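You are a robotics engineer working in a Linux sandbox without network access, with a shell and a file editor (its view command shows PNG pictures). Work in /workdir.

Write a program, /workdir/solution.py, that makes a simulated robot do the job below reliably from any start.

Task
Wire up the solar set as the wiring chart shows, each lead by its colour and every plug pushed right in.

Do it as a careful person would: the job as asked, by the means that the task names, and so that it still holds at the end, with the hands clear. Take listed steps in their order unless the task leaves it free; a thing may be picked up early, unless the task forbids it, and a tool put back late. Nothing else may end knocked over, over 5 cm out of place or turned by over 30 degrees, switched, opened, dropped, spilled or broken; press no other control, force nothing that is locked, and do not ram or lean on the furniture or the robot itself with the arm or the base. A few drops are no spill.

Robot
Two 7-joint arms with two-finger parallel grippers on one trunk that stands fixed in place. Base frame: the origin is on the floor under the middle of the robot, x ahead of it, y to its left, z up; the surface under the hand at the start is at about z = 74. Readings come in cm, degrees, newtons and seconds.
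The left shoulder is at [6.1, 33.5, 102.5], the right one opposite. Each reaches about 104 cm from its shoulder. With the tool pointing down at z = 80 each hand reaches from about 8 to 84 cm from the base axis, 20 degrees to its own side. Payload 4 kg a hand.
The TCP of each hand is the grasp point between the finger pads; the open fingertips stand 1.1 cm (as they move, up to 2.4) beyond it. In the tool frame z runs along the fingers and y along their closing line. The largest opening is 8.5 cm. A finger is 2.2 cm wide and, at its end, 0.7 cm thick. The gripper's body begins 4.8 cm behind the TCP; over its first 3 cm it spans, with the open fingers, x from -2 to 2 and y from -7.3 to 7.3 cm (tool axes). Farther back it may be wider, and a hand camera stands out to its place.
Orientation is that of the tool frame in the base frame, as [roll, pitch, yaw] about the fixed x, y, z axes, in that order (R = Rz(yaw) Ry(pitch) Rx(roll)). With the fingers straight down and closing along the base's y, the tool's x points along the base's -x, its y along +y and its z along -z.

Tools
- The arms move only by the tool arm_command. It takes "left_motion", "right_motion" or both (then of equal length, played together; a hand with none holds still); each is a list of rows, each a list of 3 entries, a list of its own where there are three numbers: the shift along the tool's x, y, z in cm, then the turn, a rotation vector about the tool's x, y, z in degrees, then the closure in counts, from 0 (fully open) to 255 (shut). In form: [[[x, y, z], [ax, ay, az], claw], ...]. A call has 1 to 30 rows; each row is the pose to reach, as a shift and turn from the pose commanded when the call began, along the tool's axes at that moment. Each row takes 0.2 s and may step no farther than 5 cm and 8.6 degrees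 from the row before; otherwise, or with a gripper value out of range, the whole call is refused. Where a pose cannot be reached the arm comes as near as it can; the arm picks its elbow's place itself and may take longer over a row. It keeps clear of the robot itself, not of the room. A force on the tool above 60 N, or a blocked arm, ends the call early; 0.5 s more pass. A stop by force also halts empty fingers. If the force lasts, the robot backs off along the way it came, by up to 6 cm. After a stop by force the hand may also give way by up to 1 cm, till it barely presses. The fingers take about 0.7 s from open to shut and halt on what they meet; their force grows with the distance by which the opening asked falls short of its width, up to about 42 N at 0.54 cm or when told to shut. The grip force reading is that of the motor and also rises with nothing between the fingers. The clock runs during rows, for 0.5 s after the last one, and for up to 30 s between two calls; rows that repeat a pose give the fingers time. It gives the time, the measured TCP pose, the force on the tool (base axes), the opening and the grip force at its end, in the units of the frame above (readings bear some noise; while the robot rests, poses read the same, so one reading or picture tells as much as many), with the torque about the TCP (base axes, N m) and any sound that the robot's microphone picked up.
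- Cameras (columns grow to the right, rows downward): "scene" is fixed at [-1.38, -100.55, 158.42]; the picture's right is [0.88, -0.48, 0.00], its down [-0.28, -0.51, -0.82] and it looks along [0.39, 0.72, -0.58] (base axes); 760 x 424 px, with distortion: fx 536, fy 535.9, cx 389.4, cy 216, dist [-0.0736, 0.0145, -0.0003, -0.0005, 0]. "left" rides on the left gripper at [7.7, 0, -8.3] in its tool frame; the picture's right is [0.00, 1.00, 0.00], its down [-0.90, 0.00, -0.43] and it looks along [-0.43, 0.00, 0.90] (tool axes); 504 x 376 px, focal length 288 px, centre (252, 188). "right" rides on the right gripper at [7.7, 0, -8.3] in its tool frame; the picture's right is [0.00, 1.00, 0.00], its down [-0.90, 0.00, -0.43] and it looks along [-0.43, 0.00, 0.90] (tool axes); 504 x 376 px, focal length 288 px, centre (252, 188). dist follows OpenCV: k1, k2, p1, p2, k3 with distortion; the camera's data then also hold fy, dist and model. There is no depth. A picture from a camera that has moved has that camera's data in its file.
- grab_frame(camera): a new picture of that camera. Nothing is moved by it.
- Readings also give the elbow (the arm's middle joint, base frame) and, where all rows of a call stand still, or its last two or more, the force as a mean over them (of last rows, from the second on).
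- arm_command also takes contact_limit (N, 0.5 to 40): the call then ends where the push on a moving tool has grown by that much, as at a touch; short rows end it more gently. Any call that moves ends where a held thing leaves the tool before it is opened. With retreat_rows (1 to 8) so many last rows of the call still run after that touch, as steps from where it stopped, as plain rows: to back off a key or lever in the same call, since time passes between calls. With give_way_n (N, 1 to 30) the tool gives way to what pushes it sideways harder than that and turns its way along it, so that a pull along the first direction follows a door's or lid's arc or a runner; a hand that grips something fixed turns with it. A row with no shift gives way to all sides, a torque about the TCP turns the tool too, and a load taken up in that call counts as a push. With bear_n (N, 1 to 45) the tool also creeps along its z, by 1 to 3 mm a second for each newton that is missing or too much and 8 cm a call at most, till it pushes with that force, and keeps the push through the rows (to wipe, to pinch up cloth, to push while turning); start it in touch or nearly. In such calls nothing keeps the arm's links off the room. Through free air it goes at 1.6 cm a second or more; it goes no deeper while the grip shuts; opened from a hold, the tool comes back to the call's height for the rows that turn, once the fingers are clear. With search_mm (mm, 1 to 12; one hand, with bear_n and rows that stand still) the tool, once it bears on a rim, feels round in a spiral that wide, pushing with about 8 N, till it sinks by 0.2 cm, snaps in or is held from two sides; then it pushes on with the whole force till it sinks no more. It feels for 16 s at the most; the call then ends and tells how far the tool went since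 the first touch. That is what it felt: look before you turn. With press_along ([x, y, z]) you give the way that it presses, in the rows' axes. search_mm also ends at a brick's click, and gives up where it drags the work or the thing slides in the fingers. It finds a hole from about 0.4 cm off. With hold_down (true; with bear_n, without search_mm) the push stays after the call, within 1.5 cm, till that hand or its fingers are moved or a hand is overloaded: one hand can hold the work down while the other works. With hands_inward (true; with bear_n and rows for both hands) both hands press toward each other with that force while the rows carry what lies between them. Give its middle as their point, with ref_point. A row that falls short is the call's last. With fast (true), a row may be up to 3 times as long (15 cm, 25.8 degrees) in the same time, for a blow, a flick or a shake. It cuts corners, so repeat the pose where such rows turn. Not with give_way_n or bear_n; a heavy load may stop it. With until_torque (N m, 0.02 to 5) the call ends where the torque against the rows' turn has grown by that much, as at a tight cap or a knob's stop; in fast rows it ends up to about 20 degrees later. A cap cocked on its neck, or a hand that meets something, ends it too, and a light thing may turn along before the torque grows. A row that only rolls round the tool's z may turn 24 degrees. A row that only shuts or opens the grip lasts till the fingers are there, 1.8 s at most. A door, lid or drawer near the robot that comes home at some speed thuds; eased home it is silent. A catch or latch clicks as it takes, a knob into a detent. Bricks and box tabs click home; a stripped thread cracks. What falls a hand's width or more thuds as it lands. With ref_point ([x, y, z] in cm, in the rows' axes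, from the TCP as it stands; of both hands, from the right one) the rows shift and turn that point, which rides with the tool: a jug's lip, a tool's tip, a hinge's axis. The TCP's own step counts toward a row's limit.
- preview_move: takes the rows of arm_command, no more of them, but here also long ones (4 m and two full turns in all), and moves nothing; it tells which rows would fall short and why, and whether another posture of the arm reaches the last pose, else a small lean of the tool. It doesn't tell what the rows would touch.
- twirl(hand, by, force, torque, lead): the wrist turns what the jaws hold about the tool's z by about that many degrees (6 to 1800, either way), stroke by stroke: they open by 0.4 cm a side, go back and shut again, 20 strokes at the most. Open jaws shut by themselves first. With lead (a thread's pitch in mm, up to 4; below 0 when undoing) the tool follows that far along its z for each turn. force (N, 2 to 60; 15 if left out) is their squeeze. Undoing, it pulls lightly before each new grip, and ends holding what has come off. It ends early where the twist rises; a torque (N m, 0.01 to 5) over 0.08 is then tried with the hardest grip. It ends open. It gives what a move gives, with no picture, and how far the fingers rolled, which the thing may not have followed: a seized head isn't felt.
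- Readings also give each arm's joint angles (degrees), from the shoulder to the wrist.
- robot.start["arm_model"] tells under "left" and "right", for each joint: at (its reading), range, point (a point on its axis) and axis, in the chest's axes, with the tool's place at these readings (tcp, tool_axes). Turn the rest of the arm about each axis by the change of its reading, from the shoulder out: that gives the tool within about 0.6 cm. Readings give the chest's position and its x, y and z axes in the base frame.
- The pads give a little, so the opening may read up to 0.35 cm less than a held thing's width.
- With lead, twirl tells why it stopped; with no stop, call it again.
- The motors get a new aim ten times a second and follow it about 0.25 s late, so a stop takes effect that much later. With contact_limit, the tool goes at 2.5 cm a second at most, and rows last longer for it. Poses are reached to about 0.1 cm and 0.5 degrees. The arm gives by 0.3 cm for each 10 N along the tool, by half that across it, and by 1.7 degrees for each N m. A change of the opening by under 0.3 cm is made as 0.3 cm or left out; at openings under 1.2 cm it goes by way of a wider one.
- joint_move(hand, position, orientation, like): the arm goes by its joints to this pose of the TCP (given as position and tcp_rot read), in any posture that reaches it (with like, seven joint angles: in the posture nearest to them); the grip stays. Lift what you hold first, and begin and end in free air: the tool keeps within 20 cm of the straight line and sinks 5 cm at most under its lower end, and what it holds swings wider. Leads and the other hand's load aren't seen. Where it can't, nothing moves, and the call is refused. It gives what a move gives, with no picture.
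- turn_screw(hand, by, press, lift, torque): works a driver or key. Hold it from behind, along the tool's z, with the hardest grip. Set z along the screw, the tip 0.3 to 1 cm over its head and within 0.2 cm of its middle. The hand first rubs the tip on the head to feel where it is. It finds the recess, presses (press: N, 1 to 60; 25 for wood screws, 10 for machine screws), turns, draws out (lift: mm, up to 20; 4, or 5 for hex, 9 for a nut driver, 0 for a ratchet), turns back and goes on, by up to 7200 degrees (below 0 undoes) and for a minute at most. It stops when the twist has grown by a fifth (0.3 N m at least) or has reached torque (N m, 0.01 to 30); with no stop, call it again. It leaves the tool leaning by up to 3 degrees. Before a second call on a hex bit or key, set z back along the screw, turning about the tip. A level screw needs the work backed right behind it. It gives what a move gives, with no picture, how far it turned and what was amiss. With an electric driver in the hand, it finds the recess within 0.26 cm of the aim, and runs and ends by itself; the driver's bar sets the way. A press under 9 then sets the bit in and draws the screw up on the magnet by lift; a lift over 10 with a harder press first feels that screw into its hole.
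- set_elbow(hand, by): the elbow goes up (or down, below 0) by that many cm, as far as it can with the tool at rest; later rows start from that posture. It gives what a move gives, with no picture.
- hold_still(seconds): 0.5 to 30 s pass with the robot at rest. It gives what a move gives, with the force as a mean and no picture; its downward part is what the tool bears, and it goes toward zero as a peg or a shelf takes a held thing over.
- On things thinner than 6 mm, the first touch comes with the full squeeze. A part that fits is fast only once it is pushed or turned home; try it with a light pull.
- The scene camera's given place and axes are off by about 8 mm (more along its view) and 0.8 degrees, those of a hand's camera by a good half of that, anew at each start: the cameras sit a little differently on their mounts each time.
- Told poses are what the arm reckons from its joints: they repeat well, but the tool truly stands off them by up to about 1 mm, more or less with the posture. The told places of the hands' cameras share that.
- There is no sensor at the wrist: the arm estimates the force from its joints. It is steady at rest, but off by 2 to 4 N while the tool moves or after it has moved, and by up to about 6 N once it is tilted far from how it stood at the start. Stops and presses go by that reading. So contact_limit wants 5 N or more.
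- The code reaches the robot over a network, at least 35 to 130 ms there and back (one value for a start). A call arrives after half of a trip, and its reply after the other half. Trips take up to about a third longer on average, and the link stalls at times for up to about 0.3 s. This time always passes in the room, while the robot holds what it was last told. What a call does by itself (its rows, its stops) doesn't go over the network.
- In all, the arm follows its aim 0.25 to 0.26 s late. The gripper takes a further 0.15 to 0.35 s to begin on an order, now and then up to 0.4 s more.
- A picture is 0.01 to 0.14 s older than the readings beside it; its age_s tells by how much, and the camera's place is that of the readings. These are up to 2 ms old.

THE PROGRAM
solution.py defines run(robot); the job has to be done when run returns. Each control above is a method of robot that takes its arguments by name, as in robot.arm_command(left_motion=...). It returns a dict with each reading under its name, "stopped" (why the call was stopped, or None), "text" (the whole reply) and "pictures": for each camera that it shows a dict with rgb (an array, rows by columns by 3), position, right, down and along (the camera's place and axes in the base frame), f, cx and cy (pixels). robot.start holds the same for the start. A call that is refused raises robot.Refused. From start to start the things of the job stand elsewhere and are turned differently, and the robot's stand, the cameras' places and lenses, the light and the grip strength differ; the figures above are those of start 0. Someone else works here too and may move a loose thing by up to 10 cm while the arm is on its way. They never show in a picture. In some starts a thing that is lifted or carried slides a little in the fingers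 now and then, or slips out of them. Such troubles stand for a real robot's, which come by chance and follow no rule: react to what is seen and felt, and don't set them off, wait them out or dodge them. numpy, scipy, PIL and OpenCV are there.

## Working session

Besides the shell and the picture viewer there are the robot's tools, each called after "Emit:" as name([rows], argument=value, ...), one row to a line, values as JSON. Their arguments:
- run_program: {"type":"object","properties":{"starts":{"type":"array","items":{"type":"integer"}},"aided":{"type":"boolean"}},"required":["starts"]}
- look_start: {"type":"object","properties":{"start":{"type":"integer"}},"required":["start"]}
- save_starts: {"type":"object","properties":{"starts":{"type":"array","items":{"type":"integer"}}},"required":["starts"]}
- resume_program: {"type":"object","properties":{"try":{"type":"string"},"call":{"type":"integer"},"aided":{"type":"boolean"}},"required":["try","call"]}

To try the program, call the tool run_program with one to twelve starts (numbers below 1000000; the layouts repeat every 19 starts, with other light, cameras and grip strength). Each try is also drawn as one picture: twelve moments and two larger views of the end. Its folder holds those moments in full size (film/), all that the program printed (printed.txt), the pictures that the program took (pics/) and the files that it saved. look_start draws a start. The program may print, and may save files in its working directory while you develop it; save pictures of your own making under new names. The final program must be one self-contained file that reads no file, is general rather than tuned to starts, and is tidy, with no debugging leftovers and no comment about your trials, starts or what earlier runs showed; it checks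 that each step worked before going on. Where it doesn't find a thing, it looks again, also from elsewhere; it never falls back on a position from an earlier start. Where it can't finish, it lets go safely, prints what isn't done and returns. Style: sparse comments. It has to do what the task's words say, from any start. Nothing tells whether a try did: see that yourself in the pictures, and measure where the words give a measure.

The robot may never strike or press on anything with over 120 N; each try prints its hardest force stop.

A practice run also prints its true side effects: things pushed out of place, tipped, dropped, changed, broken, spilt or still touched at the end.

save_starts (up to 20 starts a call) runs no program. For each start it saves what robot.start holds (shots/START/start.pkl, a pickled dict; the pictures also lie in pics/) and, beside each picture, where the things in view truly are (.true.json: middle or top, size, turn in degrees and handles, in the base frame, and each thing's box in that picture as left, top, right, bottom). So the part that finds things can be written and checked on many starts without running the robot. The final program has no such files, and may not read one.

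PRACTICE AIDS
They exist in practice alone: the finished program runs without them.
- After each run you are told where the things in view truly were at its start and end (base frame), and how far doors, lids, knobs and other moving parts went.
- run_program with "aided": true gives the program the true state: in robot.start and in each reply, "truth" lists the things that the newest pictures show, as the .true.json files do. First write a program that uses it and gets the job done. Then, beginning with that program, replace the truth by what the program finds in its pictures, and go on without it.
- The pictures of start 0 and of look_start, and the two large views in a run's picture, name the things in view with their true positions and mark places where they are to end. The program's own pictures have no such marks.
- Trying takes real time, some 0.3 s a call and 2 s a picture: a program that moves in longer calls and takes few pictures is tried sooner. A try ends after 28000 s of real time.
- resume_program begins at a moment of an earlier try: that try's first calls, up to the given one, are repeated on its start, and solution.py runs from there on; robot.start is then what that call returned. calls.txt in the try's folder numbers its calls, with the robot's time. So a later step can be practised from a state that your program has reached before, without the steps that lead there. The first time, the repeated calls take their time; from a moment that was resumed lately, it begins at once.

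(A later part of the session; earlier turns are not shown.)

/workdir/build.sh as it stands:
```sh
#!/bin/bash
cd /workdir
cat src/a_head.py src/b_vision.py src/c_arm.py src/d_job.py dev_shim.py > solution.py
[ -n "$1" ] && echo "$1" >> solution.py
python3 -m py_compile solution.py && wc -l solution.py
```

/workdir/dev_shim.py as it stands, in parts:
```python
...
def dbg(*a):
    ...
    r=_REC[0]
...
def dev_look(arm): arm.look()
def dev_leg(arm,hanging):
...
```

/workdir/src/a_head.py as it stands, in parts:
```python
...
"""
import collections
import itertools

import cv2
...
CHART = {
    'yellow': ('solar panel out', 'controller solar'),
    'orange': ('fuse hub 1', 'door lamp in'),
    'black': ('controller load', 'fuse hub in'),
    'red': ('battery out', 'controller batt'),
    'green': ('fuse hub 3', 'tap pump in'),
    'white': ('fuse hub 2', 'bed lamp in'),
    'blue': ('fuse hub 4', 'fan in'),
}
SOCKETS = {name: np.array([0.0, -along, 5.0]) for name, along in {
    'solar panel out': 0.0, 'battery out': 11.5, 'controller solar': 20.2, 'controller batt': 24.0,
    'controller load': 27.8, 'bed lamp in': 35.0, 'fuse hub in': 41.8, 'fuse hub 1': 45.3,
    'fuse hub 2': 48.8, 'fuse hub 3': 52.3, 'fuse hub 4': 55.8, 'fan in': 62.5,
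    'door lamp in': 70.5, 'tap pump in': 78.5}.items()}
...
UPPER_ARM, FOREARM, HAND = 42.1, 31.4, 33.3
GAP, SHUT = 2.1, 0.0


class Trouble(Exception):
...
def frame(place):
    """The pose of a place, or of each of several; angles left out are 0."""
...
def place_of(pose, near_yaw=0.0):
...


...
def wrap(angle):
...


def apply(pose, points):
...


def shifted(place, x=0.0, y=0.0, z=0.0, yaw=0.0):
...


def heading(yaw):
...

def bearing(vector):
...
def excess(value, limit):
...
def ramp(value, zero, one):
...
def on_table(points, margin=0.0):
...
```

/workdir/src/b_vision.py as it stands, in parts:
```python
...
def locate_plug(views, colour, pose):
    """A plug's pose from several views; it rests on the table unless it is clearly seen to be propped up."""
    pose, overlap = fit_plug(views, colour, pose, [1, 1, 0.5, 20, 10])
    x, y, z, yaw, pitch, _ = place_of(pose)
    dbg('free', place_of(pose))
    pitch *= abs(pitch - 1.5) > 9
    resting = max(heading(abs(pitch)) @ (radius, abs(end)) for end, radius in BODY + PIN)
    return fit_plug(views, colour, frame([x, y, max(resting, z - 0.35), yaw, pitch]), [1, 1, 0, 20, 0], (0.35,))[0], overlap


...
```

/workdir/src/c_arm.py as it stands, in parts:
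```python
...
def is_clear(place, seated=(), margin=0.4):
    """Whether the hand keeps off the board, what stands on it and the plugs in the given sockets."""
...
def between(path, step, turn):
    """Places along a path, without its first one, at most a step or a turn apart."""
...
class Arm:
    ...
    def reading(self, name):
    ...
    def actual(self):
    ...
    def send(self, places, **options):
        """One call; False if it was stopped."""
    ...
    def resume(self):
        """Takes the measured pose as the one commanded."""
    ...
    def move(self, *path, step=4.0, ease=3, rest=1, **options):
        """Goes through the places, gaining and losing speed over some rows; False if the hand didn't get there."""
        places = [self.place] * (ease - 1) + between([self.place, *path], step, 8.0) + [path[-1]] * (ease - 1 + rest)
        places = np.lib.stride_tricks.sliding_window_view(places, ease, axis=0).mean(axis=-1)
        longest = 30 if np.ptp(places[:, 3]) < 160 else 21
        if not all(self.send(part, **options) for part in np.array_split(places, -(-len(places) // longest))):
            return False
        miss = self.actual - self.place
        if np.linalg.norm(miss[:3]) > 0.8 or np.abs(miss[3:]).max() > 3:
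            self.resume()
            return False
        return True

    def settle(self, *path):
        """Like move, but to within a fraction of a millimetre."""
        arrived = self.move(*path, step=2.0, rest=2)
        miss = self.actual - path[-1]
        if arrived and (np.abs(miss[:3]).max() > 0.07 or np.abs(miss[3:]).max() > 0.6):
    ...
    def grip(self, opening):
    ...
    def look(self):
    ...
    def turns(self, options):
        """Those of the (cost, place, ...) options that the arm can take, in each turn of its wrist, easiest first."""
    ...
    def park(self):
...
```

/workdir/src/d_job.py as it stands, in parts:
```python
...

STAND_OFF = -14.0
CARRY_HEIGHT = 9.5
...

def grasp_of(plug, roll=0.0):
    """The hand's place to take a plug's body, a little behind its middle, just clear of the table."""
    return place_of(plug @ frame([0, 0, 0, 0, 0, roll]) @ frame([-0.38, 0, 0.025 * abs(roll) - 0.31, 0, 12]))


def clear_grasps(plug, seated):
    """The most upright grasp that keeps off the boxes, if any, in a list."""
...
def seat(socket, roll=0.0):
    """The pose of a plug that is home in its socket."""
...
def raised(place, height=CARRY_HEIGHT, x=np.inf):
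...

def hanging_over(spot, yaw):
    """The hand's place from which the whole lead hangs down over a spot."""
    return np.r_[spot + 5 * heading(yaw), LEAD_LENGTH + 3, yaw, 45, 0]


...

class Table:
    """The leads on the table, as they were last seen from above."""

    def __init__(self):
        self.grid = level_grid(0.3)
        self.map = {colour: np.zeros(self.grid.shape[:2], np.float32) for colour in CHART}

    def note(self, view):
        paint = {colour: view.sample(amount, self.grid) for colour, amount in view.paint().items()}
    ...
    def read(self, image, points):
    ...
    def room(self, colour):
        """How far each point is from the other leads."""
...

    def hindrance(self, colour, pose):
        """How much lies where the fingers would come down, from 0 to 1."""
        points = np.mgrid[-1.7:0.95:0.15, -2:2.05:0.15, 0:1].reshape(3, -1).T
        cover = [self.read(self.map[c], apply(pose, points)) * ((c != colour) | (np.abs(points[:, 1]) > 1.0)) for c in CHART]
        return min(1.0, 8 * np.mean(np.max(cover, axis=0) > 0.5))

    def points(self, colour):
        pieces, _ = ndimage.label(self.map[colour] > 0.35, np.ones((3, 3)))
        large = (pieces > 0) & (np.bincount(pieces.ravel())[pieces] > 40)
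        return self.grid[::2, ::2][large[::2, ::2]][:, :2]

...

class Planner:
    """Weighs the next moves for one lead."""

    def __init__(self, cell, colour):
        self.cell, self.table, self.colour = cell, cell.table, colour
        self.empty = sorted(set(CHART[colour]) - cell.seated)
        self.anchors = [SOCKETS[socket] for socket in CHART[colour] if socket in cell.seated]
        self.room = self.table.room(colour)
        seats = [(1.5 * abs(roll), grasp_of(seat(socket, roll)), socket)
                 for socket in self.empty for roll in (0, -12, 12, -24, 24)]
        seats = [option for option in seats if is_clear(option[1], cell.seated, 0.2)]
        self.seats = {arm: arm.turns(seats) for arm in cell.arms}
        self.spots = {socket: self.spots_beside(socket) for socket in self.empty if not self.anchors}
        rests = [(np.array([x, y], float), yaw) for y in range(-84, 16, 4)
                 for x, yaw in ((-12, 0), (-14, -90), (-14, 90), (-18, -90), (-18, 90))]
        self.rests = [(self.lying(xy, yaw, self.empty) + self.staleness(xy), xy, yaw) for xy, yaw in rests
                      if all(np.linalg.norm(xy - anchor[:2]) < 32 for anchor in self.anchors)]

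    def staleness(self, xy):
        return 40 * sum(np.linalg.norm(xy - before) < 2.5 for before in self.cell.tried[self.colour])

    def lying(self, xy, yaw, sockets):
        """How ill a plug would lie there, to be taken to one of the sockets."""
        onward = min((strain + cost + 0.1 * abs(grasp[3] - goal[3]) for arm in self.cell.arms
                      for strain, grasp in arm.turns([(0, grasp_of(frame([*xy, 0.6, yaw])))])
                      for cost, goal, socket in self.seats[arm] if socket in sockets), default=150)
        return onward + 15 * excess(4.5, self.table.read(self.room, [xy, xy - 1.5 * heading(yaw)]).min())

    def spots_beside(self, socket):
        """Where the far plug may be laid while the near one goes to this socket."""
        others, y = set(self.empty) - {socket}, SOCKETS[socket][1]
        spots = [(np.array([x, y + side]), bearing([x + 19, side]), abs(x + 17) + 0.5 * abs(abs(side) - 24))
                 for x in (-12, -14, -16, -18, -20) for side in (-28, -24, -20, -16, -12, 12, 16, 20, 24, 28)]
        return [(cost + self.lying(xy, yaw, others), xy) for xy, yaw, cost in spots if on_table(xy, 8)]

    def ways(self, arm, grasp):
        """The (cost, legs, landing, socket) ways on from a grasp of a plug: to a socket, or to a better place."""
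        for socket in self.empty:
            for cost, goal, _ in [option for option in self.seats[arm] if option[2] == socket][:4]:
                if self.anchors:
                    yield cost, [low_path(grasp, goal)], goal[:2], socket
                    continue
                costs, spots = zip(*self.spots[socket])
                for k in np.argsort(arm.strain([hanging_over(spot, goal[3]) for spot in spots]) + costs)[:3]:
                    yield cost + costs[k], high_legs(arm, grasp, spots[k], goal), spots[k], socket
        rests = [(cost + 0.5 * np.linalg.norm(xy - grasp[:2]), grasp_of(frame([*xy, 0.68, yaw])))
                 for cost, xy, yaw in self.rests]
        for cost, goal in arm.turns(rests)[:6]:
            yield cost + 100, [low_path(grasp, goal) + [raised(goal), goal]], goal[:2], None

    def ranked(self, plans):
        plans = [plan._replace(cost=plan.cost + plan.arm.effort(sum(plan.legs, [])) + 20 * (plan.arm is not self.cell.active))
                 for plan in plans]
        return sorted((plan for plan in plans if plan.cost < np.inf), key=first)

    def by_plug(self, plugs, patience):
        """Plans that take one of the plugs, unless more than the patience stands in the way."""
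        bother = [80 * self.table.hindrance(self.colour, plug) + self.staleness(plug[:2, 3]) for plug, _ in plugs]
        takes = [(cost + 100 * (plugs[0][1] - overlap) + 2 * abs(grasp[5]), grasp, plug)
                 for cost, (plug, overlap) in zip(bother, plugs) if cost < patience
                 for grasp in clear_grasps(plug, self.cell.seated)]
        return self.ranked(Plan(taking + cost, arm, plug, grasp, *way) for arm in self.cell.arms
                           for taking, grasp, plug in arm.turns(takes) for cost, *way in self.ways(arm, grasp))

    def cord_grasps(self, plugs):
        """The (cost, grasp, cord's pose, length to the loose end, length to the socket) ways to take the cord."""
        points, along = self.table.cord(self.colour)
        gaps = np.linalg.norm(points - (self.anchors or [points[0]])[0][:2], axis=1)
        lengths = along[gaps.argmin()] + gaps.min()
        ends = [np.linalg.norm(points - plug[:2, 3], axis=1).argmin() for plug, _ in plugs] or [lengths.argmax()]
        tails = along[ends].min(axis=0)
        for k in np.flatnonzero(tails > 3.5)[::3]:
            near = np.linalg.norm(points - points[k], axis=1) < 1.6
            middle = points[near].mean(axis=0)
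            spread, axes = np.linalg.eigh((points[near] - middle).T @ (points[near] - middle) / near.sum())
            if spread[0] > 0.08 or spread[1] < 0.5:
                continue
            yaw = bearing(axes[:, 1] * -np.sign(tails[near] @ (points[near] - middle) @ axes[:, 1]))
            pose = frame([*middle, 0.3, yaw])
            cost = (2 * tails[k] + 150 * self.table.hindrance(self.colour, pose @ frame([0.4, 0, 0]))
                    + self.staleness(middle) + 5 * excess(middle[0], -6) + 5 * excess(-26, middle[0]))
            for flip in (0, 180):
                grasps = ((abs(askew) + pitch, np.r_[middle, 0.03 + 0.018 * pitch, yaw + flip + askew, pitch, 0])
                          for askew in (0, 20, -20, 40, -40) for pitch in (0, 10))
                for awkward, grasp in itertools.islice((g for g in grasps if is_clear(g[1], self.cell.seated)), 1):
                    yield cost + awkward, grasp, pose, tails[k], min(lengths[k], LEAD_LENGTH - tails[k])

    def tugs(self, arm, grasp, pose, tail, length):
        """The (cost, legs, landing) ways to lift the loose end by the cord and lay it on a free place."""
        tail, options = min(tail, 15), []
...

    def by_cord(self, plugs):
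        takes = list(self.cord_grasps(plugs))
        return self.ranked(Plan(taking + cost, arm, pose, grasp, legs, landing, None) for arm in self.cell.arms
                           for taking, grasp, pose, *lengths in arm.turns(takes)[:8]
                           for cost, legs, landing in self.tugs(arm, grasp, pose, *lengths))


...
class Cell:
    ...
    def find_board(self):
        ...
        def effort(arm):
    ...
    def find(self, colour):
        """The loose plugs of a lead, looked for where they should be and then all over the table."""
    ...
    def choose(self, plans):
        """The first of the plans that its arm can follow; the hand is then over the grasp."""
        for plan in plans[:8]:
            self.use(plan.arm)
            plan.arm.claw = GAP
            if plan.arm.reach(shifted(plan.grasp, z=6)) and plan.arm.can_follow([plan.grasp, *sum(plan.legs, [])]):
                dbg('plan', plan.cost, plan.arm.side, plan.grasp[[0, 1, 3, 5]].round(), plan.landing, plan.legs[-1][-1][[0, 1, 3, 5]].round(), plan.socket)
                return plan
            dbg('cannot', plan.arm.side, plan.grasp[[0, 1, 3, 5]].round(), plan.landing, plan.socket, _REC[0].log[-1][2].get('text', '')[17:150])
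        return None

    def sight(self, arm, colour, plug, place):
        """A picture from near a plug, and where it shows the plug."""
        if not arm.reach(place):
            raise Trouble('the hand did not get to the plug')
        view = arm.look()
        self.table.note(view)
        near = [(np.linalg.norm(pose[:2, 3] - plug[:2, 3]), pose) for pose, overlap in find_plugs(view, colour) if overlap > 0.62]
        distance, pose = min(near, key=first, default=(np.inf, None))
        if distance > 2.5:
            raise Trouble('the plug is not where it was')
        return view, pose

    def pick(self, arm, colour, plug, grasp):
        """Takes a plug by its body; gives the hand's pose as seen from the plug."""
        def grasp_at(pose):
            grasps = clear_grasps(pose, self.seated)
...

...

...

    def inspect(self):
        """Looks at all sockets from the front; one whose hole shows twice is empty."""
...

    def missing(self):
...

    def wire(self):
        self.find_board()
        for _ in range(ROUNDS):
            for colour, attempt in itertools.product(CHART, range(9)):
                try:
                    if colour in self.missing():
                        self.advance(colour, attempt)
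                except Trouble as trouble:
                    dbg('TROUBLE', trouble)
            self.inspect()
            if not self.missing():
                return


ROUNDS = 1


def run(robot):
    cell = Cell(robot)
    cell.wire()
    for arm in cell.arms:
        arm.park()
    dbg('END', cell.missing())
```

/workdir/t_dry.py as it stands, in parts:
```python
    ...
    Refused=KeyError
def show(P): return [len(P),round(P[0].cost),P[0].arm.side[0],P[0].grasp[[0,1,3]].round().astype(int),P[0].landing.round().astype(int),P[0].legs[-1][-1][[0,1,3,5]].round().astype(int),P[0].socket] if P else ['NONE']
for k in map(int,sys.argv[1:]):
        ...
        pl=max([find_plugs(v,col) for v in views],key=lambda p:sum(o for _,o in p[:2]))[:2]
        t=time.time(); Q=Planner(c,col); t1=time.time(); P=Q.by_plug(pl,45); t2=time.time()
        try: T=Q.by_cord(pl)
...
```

```bash
cd /workdir && cp -r src src_v3 && python - <<'E'
import re
def sub(f,a,b,n=1):
    s=open(f).read(); assert s.count(a)>=1,(f,a); open(f,'w').write(s.replace(a,b) if n==0 else s.replace(a,b,n))
H,V,A,J=('src/%s.py'%n for n in('a_head','b_vision','c_arm','d_job'))
sub(H,"""    'black': ('controller load', 'fuse hub in'),
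    'red': ('battery out', 'controller batt'),
    'green': ('fuse hub 3', 'tap pump in'),
    'white': ('fuse hub 2', 'bed lamp in'),
""","""    'red': ('battery out', 'controller batt'),
    'white': ('fuse hub 2', 'bed lamp in'),
    'black': ('controller load', 'fuse hub in'),
    'green': ('fuse hub 3', 'tap pump in'),
""")
sub(H,"GAP, SHUT = 2.1, 0.0\n","GAP, SHUT = 2.1, 0.0\nSNAG = 14.0     # N\n")
sub(V,"""    pitch *= abs(pitch - 1.5) > 9
""","""    doubt = {'black': 8, 'white': 5}.get(colour, 3)
    pitch = (pitch - 1.5) * ramp(abs(pitch - 1.5), doubt, doubt + 2)
""")
sub(A,"""        if not all(self.send(part, **options) for part in np.array_split(places, -(-len(places) // longest))):
            return False
        miss = self.actual - self.place
        if np.linalg.norm(miss[:3]) > 0.8 or np.abs(miss[3:]).max() > 3:
            self.resume()
            return False
        return True

    def settle(self, *path):
        \"\"\"Like move, but to within a fraction of a millimetre.\"\"\"
        arrived = self.move(*path, step=2.0, rest=2)
""","""        parts = np.array_split(places, -(-len(places) // longest))
        free = all(self.send(part, **options) and np.linalg.norm(self.force()) < SNAG for part in parts)
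        miss = self.actual - self.place
        if not free or np.linalg.norm(miss[:3]) > 0.8 or np.abs(miss[3:]).max() > 3:
            self.resume()
            return False
        return True

    def settle(self, *path, **options):
        \"\"\"Like move, but to within a fraction of a millimetre.\"\"\"
        arrived = self.move(*path, step=2.0, rest=2, **options)
""")
s=open(J).read()
a=s.index('STAND_OFF = -14.0'); b=s.index('def grasp_of')
s=s[:a]+'''STAND_OFF = -11.0
CARRY_HEIGHT = 9.5
LEAD_LENGTH = 47.0

# The paces at which the legs of a path are gone.
FEELING = {'contact_limit': SNAG}
BRISK = {'step': 3.5}
SLOW = {'step': 0.6}
SWINGLESS = {'step': 3.5, 'ease': 7}


class Plan(collections.namedtuple('Plan', 'cost arm target grasp legs landing socket')):
    @property
    def path(self):
        return [place for _, places in self.legs for place in places]


'''+s[b:]
a=s.index('def hanging_over'); b=s.index('class Table')
s=s[:a]+'''def hanging_over(spot, yaw, lift=3.0):
    """The hand's place from which the whole lead hangs down over a spot."""
    return np.r_[spot + 4.5 * heading(yaw), LEAD_LENGTH + lift, yaw, 45, 0]


def low_path(grasp, goal):
    return [raised(grasp), raised(grasp, x=STAND_OFF), raised(goal, x=-8)]


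def lifting(arm, out, yaw):
    """The easiest path that drags a lead's near end to where the arm can rise, and lifts it till it all but hangs."""
    paths = []
    for shift, share in itertools.product(range(-40, 41, 8), (0, 1)):
        y = out[1] + shift
        turned = [np.r_[-12, y, z, yaw, pitch, 0] for z, pitch in ((34, 35), (27, 30), (20, 20), (12, 12))]
        risen = turned[np.argmin(arm.strain(turned) + [0, 5, 10, 15])]
        path = [shifted(out, y=share * shift), turned[-1], risen, hanging_over([-16, y], yaw, -5)]
        paths.append((arm.effort([out, *path]) + 0.7 * abs(shift) + share, path))
    return min(paths, key=first)[1]


def laying(spot, goal):
    """The legs that carry a hanging lead over a spot, and lay it from there towards the goal."""
    # As the cord is laid it draws the far plug along, and pushes it outward.
    top = hanging_over(spot + [2.5, 4 * np.sign(spot[1] - goal[1])], goal[3])
    end = raised(goal, x=-8)
    laid = raised(end, max(LEAD_LENGTH - np.linalg.norm(end[:2] - top[:2]), CARRY_HEIGHT))
    return [(SWINGLESS, [top]), (SWINGLESS, [shifted(top, z=-4), laid, end])]


'''+s[b:]
a=s.index('    def hindrance'); b=s.index('    def points')
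s=s[:a]+'''    def hindrance(self, colour, grasp):
        """How much lies where the fingers would come down, from 0 to 1."""
        points = np.mgrid[-1.35:1.4:0.15, -2:2.05:0.15, 0:1].reshape(3, -1).T
        under = apply(frame(grasp[:4]), points)
        cover = [self.read(self.map[c], under) * ((c != colour) | (np.abs(points[:, 1]) > 1.0)) for c in CHART]
        return min(1.0, 8 * np.mean(np.max(cover, axis=0) > 0.5))

'''+s[b:]
a=s.index('class Planner'); b=s.index('    def cord_grasps')
s=s[:a]+'''class Planner:
    """Weighs the next moves for one lead; with each attempt it puts up with more."""

    def __init__(self, cell, colour, attempt):
        self.cell, self.table, self.colour, self.attempt = cell, cell.table, colour, attempt
        self.empty = sorted(set(CHART[colour]) - cell.seated)
        self.anchors = [SOCKETS[socket] for socket in CHART[colour] if socket in cell.seated]
        self.room = self.table.room(colour)
        seats = [(1.5 * abs(roll), grasp_of(seat(socket, roll)), socket)
                 for socket in self.empty for roll in (0, -12, 12, -24, 24)]
        seats = [option for option in seats if is_clear(option[1], cell.seated, 0.2)]
        self.seats = {arm: arm.turns(seats) for arm in cell.arms}
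        self.spots = {socket: self.spots_beside(socket) for socket in self.empty if not self.anchors}
        rests = [(np.array([x, y], float), yaw) for y in range(-84, 16, 4)
                 for x, yaw in ((-9, 0), (-13, 0), (-14, -90), (-14, 90), (-18, -90), (-18, 90))]
        self.rests = [(self.lying(xy, yaw, self.empty) + self.staleness(xy) + self.curl(yaw, self.anchors), xy, yaw)
                      for xy, yaw in rests if all(np.linalg.norm(xy - anchor[:2]) < 32 for anchor in self.anchors)]

    def staleness(self, xy):
        return 40 * sum(np.linalg.norm(xy - before) < 2.5 for before in self.cell.tried[self.colour])

    def curl(self, side, anchors):
        """A lead that is laid away from its second socket ends in a standing loop."""
        return 30 * any((SOCKETS[socket][1] - anchor[1]) * side < 0 for socket in self.empty for anchor in anchors)

    def lying(self, xy, yaw, sockets):
        """How ill a plug would lie there, to be taken to one of the sockets."""
        ways = [(strain + cost + 0.1 * abs(grasp[3] - goal[3]), cost, arm, low_path(grasp, goal)) for arm in self.cell.arms
                for strain, grasp in arm.turns([(0, grasp_of(frame([*xy, 0.6, yaw])))])
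                for cost, goal, socket in self.seats[arm] if socket in sockets]
        onward = min([150] + [cost + arm.effort(path) for _, cost, arm, path in sorted(ways, key=first)[:2]])
        return onward + 15 * excess(4.5, self.table.read(self.room, [xy + k * heading(yaw) for k in (-2.5, 0, 1.5)]).min())

    def spots_beside(self, socket):
        """Where the far plug may be laid while the near one goes to this socket."""
        others, y = set(self.empty) - {socket}, SOCKETS[socket][1]
        spots = [(np.array([x, y + side]), bearing([x + 19, side]),
                  1.5 * abs(x + 17) + abs(abs(side) - 27) + self.curl(side, [SOCKETS[socket]]))
                 for x in (-12, -14, -16, -18, -20) for side in (-32, -28, -24, -20, -16, 16, 20, 24, 28, 32)]
        return [(cost + self.lying(xy, yaw, others), xy) for xy, yaw, cost in spots if on_table(xy, 8)]

    def ways(self, arm, grasp):
        """The (cost, legs, landing, socket) ways on from a grasp of a plug: to a socket, or to a better place."""
        up, out, _ = low_path(grasp, grasp)
        lift = functools.lru_cache()(lambda yaw: lifting(arm, out, yaw))
        for socket in self.empty:
            for cost, goal, _ in [option for option in self.seats[arm] if option[2] == socket][:4]:
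                if self.anchors:
                    yield cost, [(FEELING, [up, out]), (BRISK, low_path(grasp, goal)[2:])], goal[:2], socket
                    continue
                lifted = lift(360 * round(goal[3] / 360))
                legs = [(FEELING, [up, out]), (BRISK, lifted), (SLOW, [shifted(lifted[-1], z=7)])]
                cost += 0.7 * abs(lifted[-1][1] - out[1])
                costs, spots = zip(*self.spots[socket])
                for k in np.argsort(arm.strain([laying(spot, goal)[0][1][0] for spot in spots]) + costs)[:3]:
                    yield cost + costs[k], legs + laying(spots[k], goal), spots[k], socket
        rests = [(cost + 0.5 * np.linalg.norm(xy - grasp[:2]), grasp_of(frame([*xy, 0.68, yaw]))) for cost, xy, yaw in self.rests
                 if np.linalg.norm(xy - grasp[:2]) > 8 or abs(wrap(yaw - grasp[3])) > 45]
        for cost, goal in arm.turns(rests)[:8]:
            yield cost + 120 + 20 * self.attempt, [(FEELING, [up, out]), (BRISK, [raised(goal), goal])], goal[:2], None

    def ranked(self, plans):
        plans = [plan._replace(cost=plan.cost + plan.arm.effort(plan.path) + 20 * (plan.arm is not self.cell.active))
                 for plan in plans]
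        plans = (plan for plan in sorted(plans, key=first) if plan.cost < np.inf
                 and all(is_clear(place, self.cell.seated, 0.2) for place in between(plan.path, 4, 15)))
        return list(itertools.islice(plans, 8))

    def bother(self, grasp):
        """The cost of what lies in the way of a grasp of a plug; inf if that is too much."""
        cost = 120 * self.table.hindrance(self.colour, grasp)
        return cost if cost < 42 + 5 * self.attempt else np.inf

    def by_plug(self, plugs):
        takes = [(self.bother(grasp) + self.staleness(plug[:2, 3]), overlap, grasp, plug)
                 for plug, overlap in plugs for grasp in clear_grasps(plug, self.cell.seated)]
        takes = [(cost + 100 * (plugs[0][1] - overlap) + 2 * abs(grasp[5]), grasp, plug)
                 for cost, overlap, grasp, plug in takes if cost < 55 + 5 * self.attempt]
        return self.ranked(Plan(taking + cost, arm, plug, grasp, *way) for arm in self.cell.arms
                           for taking, grasp, plug in arm.turns(takes) for cost, *way in self.ways(arm, grasp))

'''+s[b:]
a=s.index("            cost = (2 * tails[k] + 150"); b=s.index('    def by_cord')
s=s[:a]+'''            cost = 4 * tails[k] + self.staleness(middle) + 5 * excess(middle[0], -6) + 5 * excess(-26, middle[0])
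            for flip in (0, 180):
                grasps = ((abs(askew) + pitch, np.r_[middle, 0.03 + 0.018 * pitch, yaw + flip + askew, pitch, 0])
                          for askew in (0, 20, -20, 40, -40) for pitch in (0, 10))
                for awkward, grasp in itertools.islice((g for g in grasps if is_clear(g[1], self.cell.seated)), 1):
                    awkward += 100 * self.table.hindrance(self.colour, grasp)
                    yield cost + awkward, grasp, pose, tails[k], min(lengths[k], LEAD_LENGTH - tails[k])

    def tugs(self, arm, grasp, pose, tail, length):
        """The (cost, legs, landing) ways to lift the loose end by the cord and lay it on a free place."""
        tail, options = min(tail, 15), []
        own = self.table.points(self.colour)
        for cost, xy, yaw in self.rests:
            hand_yaw = yaw + wrap(grasp[3] - place_of(pose)[3])
            top = np.r_[xy - 3 * heading(yaw), 26, hand_yaw, 0, 0]
            down = np.r_[xy - tail * heading(yaw), 0.9, hand_yaw, 0, 0]
            for anchor in self.anchors:
                top[2] = max(tail + 4, min(tail + 8, np.sqrt(excess((length - 4) ** 2, ((top[:2] - anchor[:2]) ** 2).sum())) + 5))
                cost += 30 * excess(max(np.linalg.norm(p[:3] - anchor) for p in (top, down)), length - 2)
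            if not self.anchors:
                cost += 6 * excess(10, np.linalg.norm(own - xy, axis=1).min())
            if on_table(down, 7):
                options.append((cost + np.linalg.norm(xy - grasp[:2]), down, top, xy))
        for cost, down, top, xy in arm.turns(options)[:6]:
            top = np.r_[top[:3], down[3:]]
            out = raised(grasp, x=STAND_OFF)
            laid = [raised(top, min(top[2], tail + 3)), raised(down, 3), down]
            yield cost, [(FEELING, [raised(grasp, 4), out, np.r_[out[:2], top[2:]], top]), (BRISK, laid)], xy

'''+s[b:]
a=s.index("        for plan in plans[:8]:"); b=s.index("    def sight")
s=s[:a]+s[a:b].replace('plans[:8]','plans').replace('*sum(plan.legs, [])','*plan.path').replace('plan.legs[-1][-1]','plan.path[-1]')+s[b:]
a=s.index("    def pick"); b=s.index("    def inspect")
s=s[:a]+'''    def pick(self, planner, plan):
        """Takes a plug by its body; gives the hand's pose as seen from the plug."""
        def grasp_at(pose):
            grasps = clear_grasps(pose, self.seated)
            if not grasps or abs(wrap(grasps[0][3] - plan.grasp[3])) > 45:
                raise Trouble('the plug does not lie as it seemed')
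            return place_of(frame(grasps[0]), plan.grasp[3])

        arm, colour = plan.arm, planner.colour
        above, plug = self.sight(arm, colour, plan.target, shifted(plan.grasp, z=6))
        grasp = grasp_at(plug)
        sides = [shifted(grasp, *(step * heading(grasp[3] + 90)), z=7) for step in (7, -7, 5, -5)]
        sides = [side for side in sides if is_clear(side, self.seated, 1.5)] + [shifted(grasp, z=12)]
        aside, _ = self.sight(arm, colour, plug, sides[np.argmin(arm.strain(sides) + 4 * np.arange(len(sides)))])
        plug, overlap = locate_plug([above, aside], colour, plug)
        grasp = grasp_at(plug)
        self.table.note(above)
        dbg('hover', place_of(plug), overlap, self.table.hindrance(colour, grasp))
        if overlap < 0.62 or planner.bother(grasp) == np.inf:
            raise Trouble('the plug does not lie free')
        if not (arm.move(shifted(grasp, z=6), shifted(grasp, z=3)) and arm.settle(grasp, **FEELING)):
            arm.move(shifted(grasp, z=6))
            raise Trouble('something lies under the fingers')
        opening = arm.grip(SHUT)
        hold = place_of(np.linalg.inv(plug @ frame([0, 0, 0, 0, 0, grasp[5]])) @ frame(arm.actual))
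        dbg('gripped', opening, arm.reading('finger_force'), hold, arm.force())
        if not 1.1 < opening < 1.35:
            self.let_go(arm)
            raise Trouble('the fingers missed the plug')
        return frame(hold * [1, 0, 1, 0, 1, 0])

    def let_go(self, arm):
        arm.move(arm.actual, ease=1)
        arm.grip(GAP)
        arm.move(shifted(arm.place, x=-1, z=6))

    def put_down(self, arm, colour):
        """Lays what the hand holds on a free place of the table close by."""
        here = arm.place
        if arm.opening > 0.2:
            depths = (-11, -9, -7) if abs(wrap(here[3])) < 45 else (-17, -15, -13, -11)
            places = [np.r_[x, here[1] + side, 0.45, here[3], 12, 0] for x in depths for side in range(-10, 11, 2)]
            costs = (15 * excess(3.5, self.table.read(self.table.room(colour), places)) + arm.strain(places)
                     + np.linalg.norm((places - here)[:, :2], axis=1))
            place = places[np.argmin(costs)]
            arm.move(raised(here, max(here[2], CARRY_HEIGHT)), raised(place), place, **FEELING)
        self.expected[colour] = arm.place[1]
        self.let_go(arm)

    def push(self, arm, socket, home):
        """Pushes along the socket, ever harder and at last rocking, till the plug snaps in; also gives how deep it got."""
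        lead, reached = arm.lead(home), [-0.75]
        mouth = frame(SOCKETS[socket])
        for force, tilt in ((7, 0), (13, 0), (19, 0), (25, 0), (31, 0), (31, 3), (31, 6), (31, 0), (31, -3), (31, -6), (43, 0)):
            tilted = place_of(mouth @ frame([0, 0, 0, 0, tilt]) @ np.linalg.inv(mouth) @ frame(home), home[3])
            if tilt < 0 and not is_clear(tilted, self.seated, 0):
                continue
            aim = shifted(tilted, x=reached[-1] + (0.15 if force < 15 else 0.35)) + force * lead
            going = arm.send([(arm.place + aim) / 2, aim, aim])
            reached.append(arm.actual[0] - tilted[0])
            dbg('push', force, arm.actual - home, arm.force(), 'snap' in self.reply['text'], arm.opening)
            if 'snap' in self.reply['text']:
                return True, reached[1]
            if not going or reached[-1] > 0.55 or (force == 13 and reached[2] < min(reached[1] + 0.06, -0.2)):
                break
        return False, reached[1]

    def insert(self, arm, socket, hold, above):
        home = place_of(seat(socket, above[5]) @ hold, above[3])
        if not arm.settle(shifted(home, x=-4, z=4), shifted(home, x=-2.7, z=0.3), shifted(home, x=-1.7)):
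            return False
        dev_look(arm)
        snapped, depth = self.push(arm, socket, home)
        for rise in (-0.4, 0.4):
            if not snapped and arm.opening > 1.1 and depth < -0.2:
                arm.move(arm.actual, shifted(home, x=-1.9), step=1)
                snapped = arm.settle(shifted(home, x=-1.7, z=rise)) and self.push(arm, socket, shifted(home, z=rise))[0]
        if snapped:
            self.let_go(arm)
            self.seated.add(socket)
        else:
            arm.move(arm.actual, shifted(home, x=-3), step=1)
        return snapped

    def follow(self, plan):
        """Goes a plan's legs; a lead that is caught on the first one is laid back."""
        arm, start = plan.arm, plan.arm.place
        for k, (pace, places) in enumerate(plan.legs):
            if not (arm.move(*places, rest=2, **pace) and dev_leg(arm, pace is SWINGLESS)):
                if k == 0:
                    arm.move(raised(start, min(arm.place[2], CARRY_HEIGHT)), shifted(start, z=0.4), **FEELING)
                    self.let_go(arm)
                return False
        return True

    def carry(self, planner, plan):
        """Takes a plug to its socket, or to a place from where it can be taken there."""
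        arm, hold = plan.arm, self.pick(planner, plan)
        carried = self.follow(plan)
        dbg('carried', carried, arm.opening, arm.force(), self.reply['t'])
        if not carried or arm.opening < 1.1:
            raise Trouble('the plug could not be carried')
        self.expected[planner.colour] = plan.landing[1]
        if not plan.socket:
            self.let_go(arm)
        elif not self.insert(arm, plan.socket, hold, plan.path[-1]):
            raise Trouble('the plug did not go home')

    def tug(self, planner, plan):
        """Takes a lead by its cord and lays its loose end where it can be taken."""
        arm = plan.arm
        self.table.note(arm.look())
        points = self.table.points(planner.colour)
        near = points[np.linalg.norm(points - plan.grasp[:2], axis=1) < 1.2]
        if len(near) < 4:
            raise Trouble('the cord is not where it was')
        grasp = np.r_[near.mean(axis=0), plan.grasp[2:]]
        arm.settle(shifted(grasp, z=3), grasp, **FEELING)
        held = 0.1 < arm.grip(SHUT) < 1.4
        dbg('cord', arm.opening, arm.actual, arm.force())
        if held and not self.follow(plan):
            raise Trouble('the cord is caught')
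        dbg('tugged', arm.opening, arm.force())
        self.expected[planner.colour] = arm.place[1]
        self.let_go(arm)

    def advance(self, colour, attempt):
        plugs = self.find(colour)
        planner = Planner(self, colour, attempt)
        plan, action = self.choose(planner.by_plug(plugs)), self.carry
        if not plan:
            dbg('TUG')
            plan, action = self.choose(planner.by_cord(plugs)), self.tug
        if not plan:
            raise Trouble(f'the {colour} lead cannot be taken')
        self.tried[colour].append(plan.target[:2, 3])
        action(planner, plan)

'''+s[b:]
a=s.index("    def wire(self)")
s=s[:a]+'''    def wire(self):
        self.find_board()
        for _ in range(ROUNDS):
            for colour, attempt in itertools.product(CHART, range(ATTEMPTS)):
                try:
                    if colour in self.missing():
                        self.advance(colour, attempt)
                except (Trouble, self.robot.Refused) as trouble:
                    dbg('TROUBLE', trouble)
                    if self.active and self.active.claw == SHUT:
                        self.put_down(self.active, colour)
            self.inspect()
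            if not self.missing():
                return


ROUNDS, ATTEMPTS = 2, 9


def run(robot):
    cell = Cell(robot)
    try:
        cell.wire()
    except (Trouble, robot.Refused) as trouble:
        print(f'Stopped: {trouble}.')
    for arm in cell.arms:
        arm.park()
    dbg('END', cell.missing())
    print(f"Not wired: {', '.join(cell.missing())}." if cell.missing() else 'All leads are wired.')
'''
open(J,'w').write(s)
sub(H,"import collections\n","import collections\nimport functools\n")
sub('t_dry.py',"Planner(c,col); t1=time.time(); P=Q.by_plug(pl,45)","Planner(c,col,0); t1=time.time(); P=Q.by_plug(pl)")
sub('t_dry.py',"P[0].legs[-1][-1]","P[0].path[-1]")
E
export OMP_NUM_THREADS=1 OPENBLAS_NUM_THREADS=1; ./build.sh && python t_dry.py 0 1 2 3 | cut -c1-190
```

```text
1239 solution.py
[0] board 9.37 [62.69 31.15 0. -1. ]
[0] 0 yel 0.41 0.15 0.42 8 63 l [ -8 -14 104] [-20 4] [ -8 -20 0 0] controller solar | 8 63 l [ -8 -17 252] [-9 4] [-13 4 180 0] None
[0] 0 ora 0.41 0.15 0.43 8 84 r [ -8 -31 -282] [-20 -61] [ -8 -45 0 0] fuse hub 1 | 8 81 l [ -8 -34 257] [-9 4] [-13 4 180 0] None
[0] 0 red 0.42 0.16 0.49 8 59 l [-13 -34 119] [-20 4] [ -8 -24 0 0] controller batt | 8 93 r [-11 -37 -61] [-13 -60] [ -17 -60 -180 0] None
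[0] 0 whi 0.44 0.31 0.47 8 60 r [ -21 -28 -243] [-18 -59] [ -8 -35 0 0] bed lamp in | 8 75 r [-24 -33 -69] [-13 -60] [ -17 -60 -180 0] None
[0] 0 bla 0.46 0.11 0.21 8 73 r [ -7 -65 -258] [-20 -56] [ -8 -28 0 0] controller load | 8 138 r [ -6 -70 -48] [-18 -80] [ -18 -76 -230 0] None
[0] 0 gre 0.44 0.18 0.25 8 96 r [ -17 -68 -235] [-20 -54] [ -8 -78 0 0] tap pump in | 8 70 r [ -15 -71 -236] [-18 -84] [ -18 -88 -270 0] None
[0] 0 blu 0.44 0.28 0.47 8 144 r [ -17 -4 -273] [-20 -72] [ -8 -56 0 0] fuse hub 4 | 8 93 l [-12 -7 266] [-13 8] [-17 8 180 0] None
[0] board 9.86 [73.39 30.87 0. -2. ]
[0] 1 yel 0.41 0.09 0.52 8 51 l [-10 -1 89] [-16 -4] [ -8 -20 0 0] controller solar | 8 60 l [-10 -4 263] [-18 8] [-18 4 270 0] None
[0] 1 ora 0.42 0.11 0.39 8 101 r [ -7 -43 -270] [-20 -73] [ -8 -45 0 0] fuse hub 1 | 8 112 r [ -11 -53 -269] [-18 -76] [-18 -66 -90 0] None
[0] 1 red 0.42 0.29 0.48 8 50 l [-14 -30 91] [-16 -4] [ -8 -24 0 0] controller batt | 8 73 l [-18 -33 95] [-18 -4] [-18 -8 90 0] None
[0] 1 whi 0.43 0.31 0.45 8 97 r [ -25 -30 -264] [-20 -55] [ -8 -35 0 0] bed lamp in | 8 84 l [-25 -34 95] [-18 -4] [-18 -8 90 0] None
[0] 1 bla 0.43 0.0 0.23 NONE | 8 146 r [ -9 -72 -272] [-18 -84] [-18 -69 -90 0] None
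[0] 1 gre 0.39 0.17 0.25 8 92 r [ -17 -59 -233] [-16 -68] [ -8 -52 0 0] fuse hub 3 | 8 78 r [ -18 -64 -235] [-18 -84] [-18 -80 -90 0] None
[0] 1 blu 0.4 0.33 0.43 8 118 r [ -23 -12 -292] [-20 -72] [ -8 -56 0 0] fuse hub 4 | 8 120 l [-20 -16 89] [-18 -20] [-18 -24 90 0] None
[0] board 8.61 [66.59 26.27 0. 0. ]
[0] 2 yel 0.43 0.28 0.5 8 42 l [-10 -13 87] [-16 4] [ -8 -20 0 0] controller solar | 8 61 l [-11 -16 83] [-9 0] [-13 0 0 0] None
[0] 2 ora 0.42 0.15 0.46 8 140 r [ -10 -28 -271] [-18 -69] [ -8 -45 0 0] fuse hub 1 | 8 100 r [ -10 -32 -270] [-18 -72] [ -18 -76 -270 0] None
[0] 2 red 0.46 0.3 0.44 8 72 l [-18 -40 91] [-16 4] [ -8 -24 0 0] controller batt | 8 91 r [ -18 -44 -103] [-18 -72] [ -18 -68 -270 0] None
[0] 2 whi 0.45 0.25 0.39 8 130 r [ -26 -26 -284] [-16 -21] [ -8 -49 0 0] fuse hub 2 | 8 79 l [-24 -30 81] [-9 0] [-13 0 0 0] None
[0] 2 bla 0.46 0.0 0.13 NONE | 8 102 r [ -8 -67 -258] [-18 -72] [-18 -68 -90 0] None
[0] 2 gre 0.39 0.17 0.27 8 116 r [ -12 -60 -240] [-16 -80] [ -8 -52 -360 0] fuse hub 3 | 8 83 r [ -15 -64 -244] [-18 -84] [ -18 -88 -270 0] None
[0] 2 blu 0.46 0.25 0.44 8 114 r [ -19 -5 -285] [-18 -30] [ -8 -62 0 0] fan in | 8 111 l [-15 -9 74] [-9 -4] [-13 -4 0 0] None
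[0] board 8.25 [ 87.43 -22. 0. -46. ]
[0] 3 yel 0.35 0.14 0.22 8 149 r [ -7 -20 -280] [-16 -24] [-8 0 0 24] solar panel out | 8 109 r [-11 -22 -78] [-14 -84] [-14 -80 -90 0] None
[0] 3 ora 0.41 0.1 0.24 8 80 r [ -10 -37 -268] [-20 -61] [ -8 -45 0 0] fuse hub 1 | 8 129 r [ -13 -49 -288] [-18 -72] [ -18 -85 -270 0] None
[0] 3 red 0.36 0.08 0.29 8 137 r [ -17 -37 -254] [-20 -52] [ -8 -24 0 0] controller batt | 8 122 r [ -18 -46 -106] [-18 -80] [-18 -90 -90 0] None
[0] 3 whi 0.41 0.0 0.28 NONE | 8 107 r [-23 -30 -60] [-13 -84] [ -17 -84 -180 0] None
[0] 3 bla 0.4 0.1 0.24 8 90 r [ -7 -59 -268] [-20 -60] [ -8 -28 0 0] controller load | 8 148 r [ -7 -64 -53] [-18 -80] [-18 -85 -50 0] None
[0] 3 gre 0.38 0.17 0.24 8 83 r [ -11 -57 -265] [-16 -68] [ -8 -52 0 0] fuse hub 3 | 8 73 r [ -15 -61 -267] [-18 -84] [ -18 -88 -270 0] None
[0] 3 blu 0.41 0.26 0.27 8 129 r [ -16 -10 -271] [-18 -72] [ -8 -56 0 0] fuse hub 4 | 8 116 r [ -21 -13 -271] [-18 -16] [ -18 -20 -270 0] None
```

```bash
cd /workdir && sed -i 's/        if arm.opening > 0.2:/        if arm.opening > 0.1:/' src/d_job.py && ./build.sh && export OMP_NUM_THREADS=1 OPENBLAS_NUM_THREADS=1 && python t_dry.py 12 13 | cut -c1-120
```

```text
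1239 solution.py
[0] board 12.37 [67.94 45.87 0. -1. ]
[0] 12 yel 0.4 0.11 0.45 8 95 l [ -8 -14 101] [-12 -24] [-8 0 0 12] solar panel out | 8 67 l [ -8 -17 92] [-14 4] [-14 0
[0] 12 ora 0.44 0.0 0.45 NONE | 8 79 l [ -8 -39 270] [-9 -4] [-13 -4 180 0] None
[0] 12 red 0.44 0.28 0.44 8 63 l [-17 -35 90] [-14 -40] [ -8 -12 0 0] battery out | 8 78 l [-13 -38 90] [-14 -12] [-14 -
[0] 12 whi 0.48 0.34 0.41 8 72 l [-20 -38 80] [-12 -21] [ -8 -49 0 0] fuse hub 2 | 8 80 r [-21 -42 -99] [-13 -76] [ -17 
[0] 12 bla 0.46 0.09 0.38 8 122 r [ -8 -62 -261] [-20 -56] [ -8 -28 0 12] controller load | 8 107 r [ -7 -66 -63] [-13 -
[0] 12 gre 0.4 0.44 0.4 8 63 r [ -18 -61 -302] [-16 -76] [ -8 -52 0 0] fuse hub 3 | 8 55 r [ -16 -66 -124] [-13 -80] [ -
[0] 12 blu 0.43 0.16 0.43 8 106 l [-19 -5 94] [-16 -24] [ -8 -56 0 0] fuse hub 4 | 8 64 l [-18 -8 273] [-18 8] [-18 4 27
[0] board 9.66 [71.84 35.95 0. -1. ]
[0] 13 yel 0.41 0.19 0.21 8 78 l [ -7 -7 101] [-16 0] [ -8 -20 0 0] controller solar | 8 129 l [ -6 -10 307] [-18 0] [-1
[0] 13 ora 0.43 0.15 0.4 8 113 r [ -7 -36 -247] [-20 -61] [ -8 -45 0 0] fuse hub 1 | 8 104 r [ -8 -46 -104] [-18 -56] [ 
[0] 13 red 0.43 0.15 0.44 8 60 l [-14 -37 109] [-18 0] [ -8 -24 0 0] controller batt | 8 101 l [-13 -39 107] [-14 -8] [-
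[0] 13 whi 0.42 0.26 0.44 8 64 r [ -24 -26 -252] [-18 -59] [ -8 -35 0 0] bed lamp in | 8 68 l [-19 -28 105] [-14 -8] [-1
[0] 13 bla 0.44 0.08 0.29 8 104 r [ -9 -55 -93] [-18 -56] [ -8 -28 0 12] controller load | 8 86 r [-10 -60 -98] [-18 -56
[0] 13 gre 0.39 0.11 0.26 8 87 r [ -17 -67 -282] [-18 -72] [ -8 -52 0 0] fuse hub 3 | 8 81 r [ -17 -70 -105] [-18 -56] [
[0] 13 blu 0.41 0.27 0.45 8 130 r [ -24 -14 -239] [-20 -72] [ -8 -56 0 0] fuse hub 4 | 8 108 l [-18 -15 122] [ -9 -24] [
```

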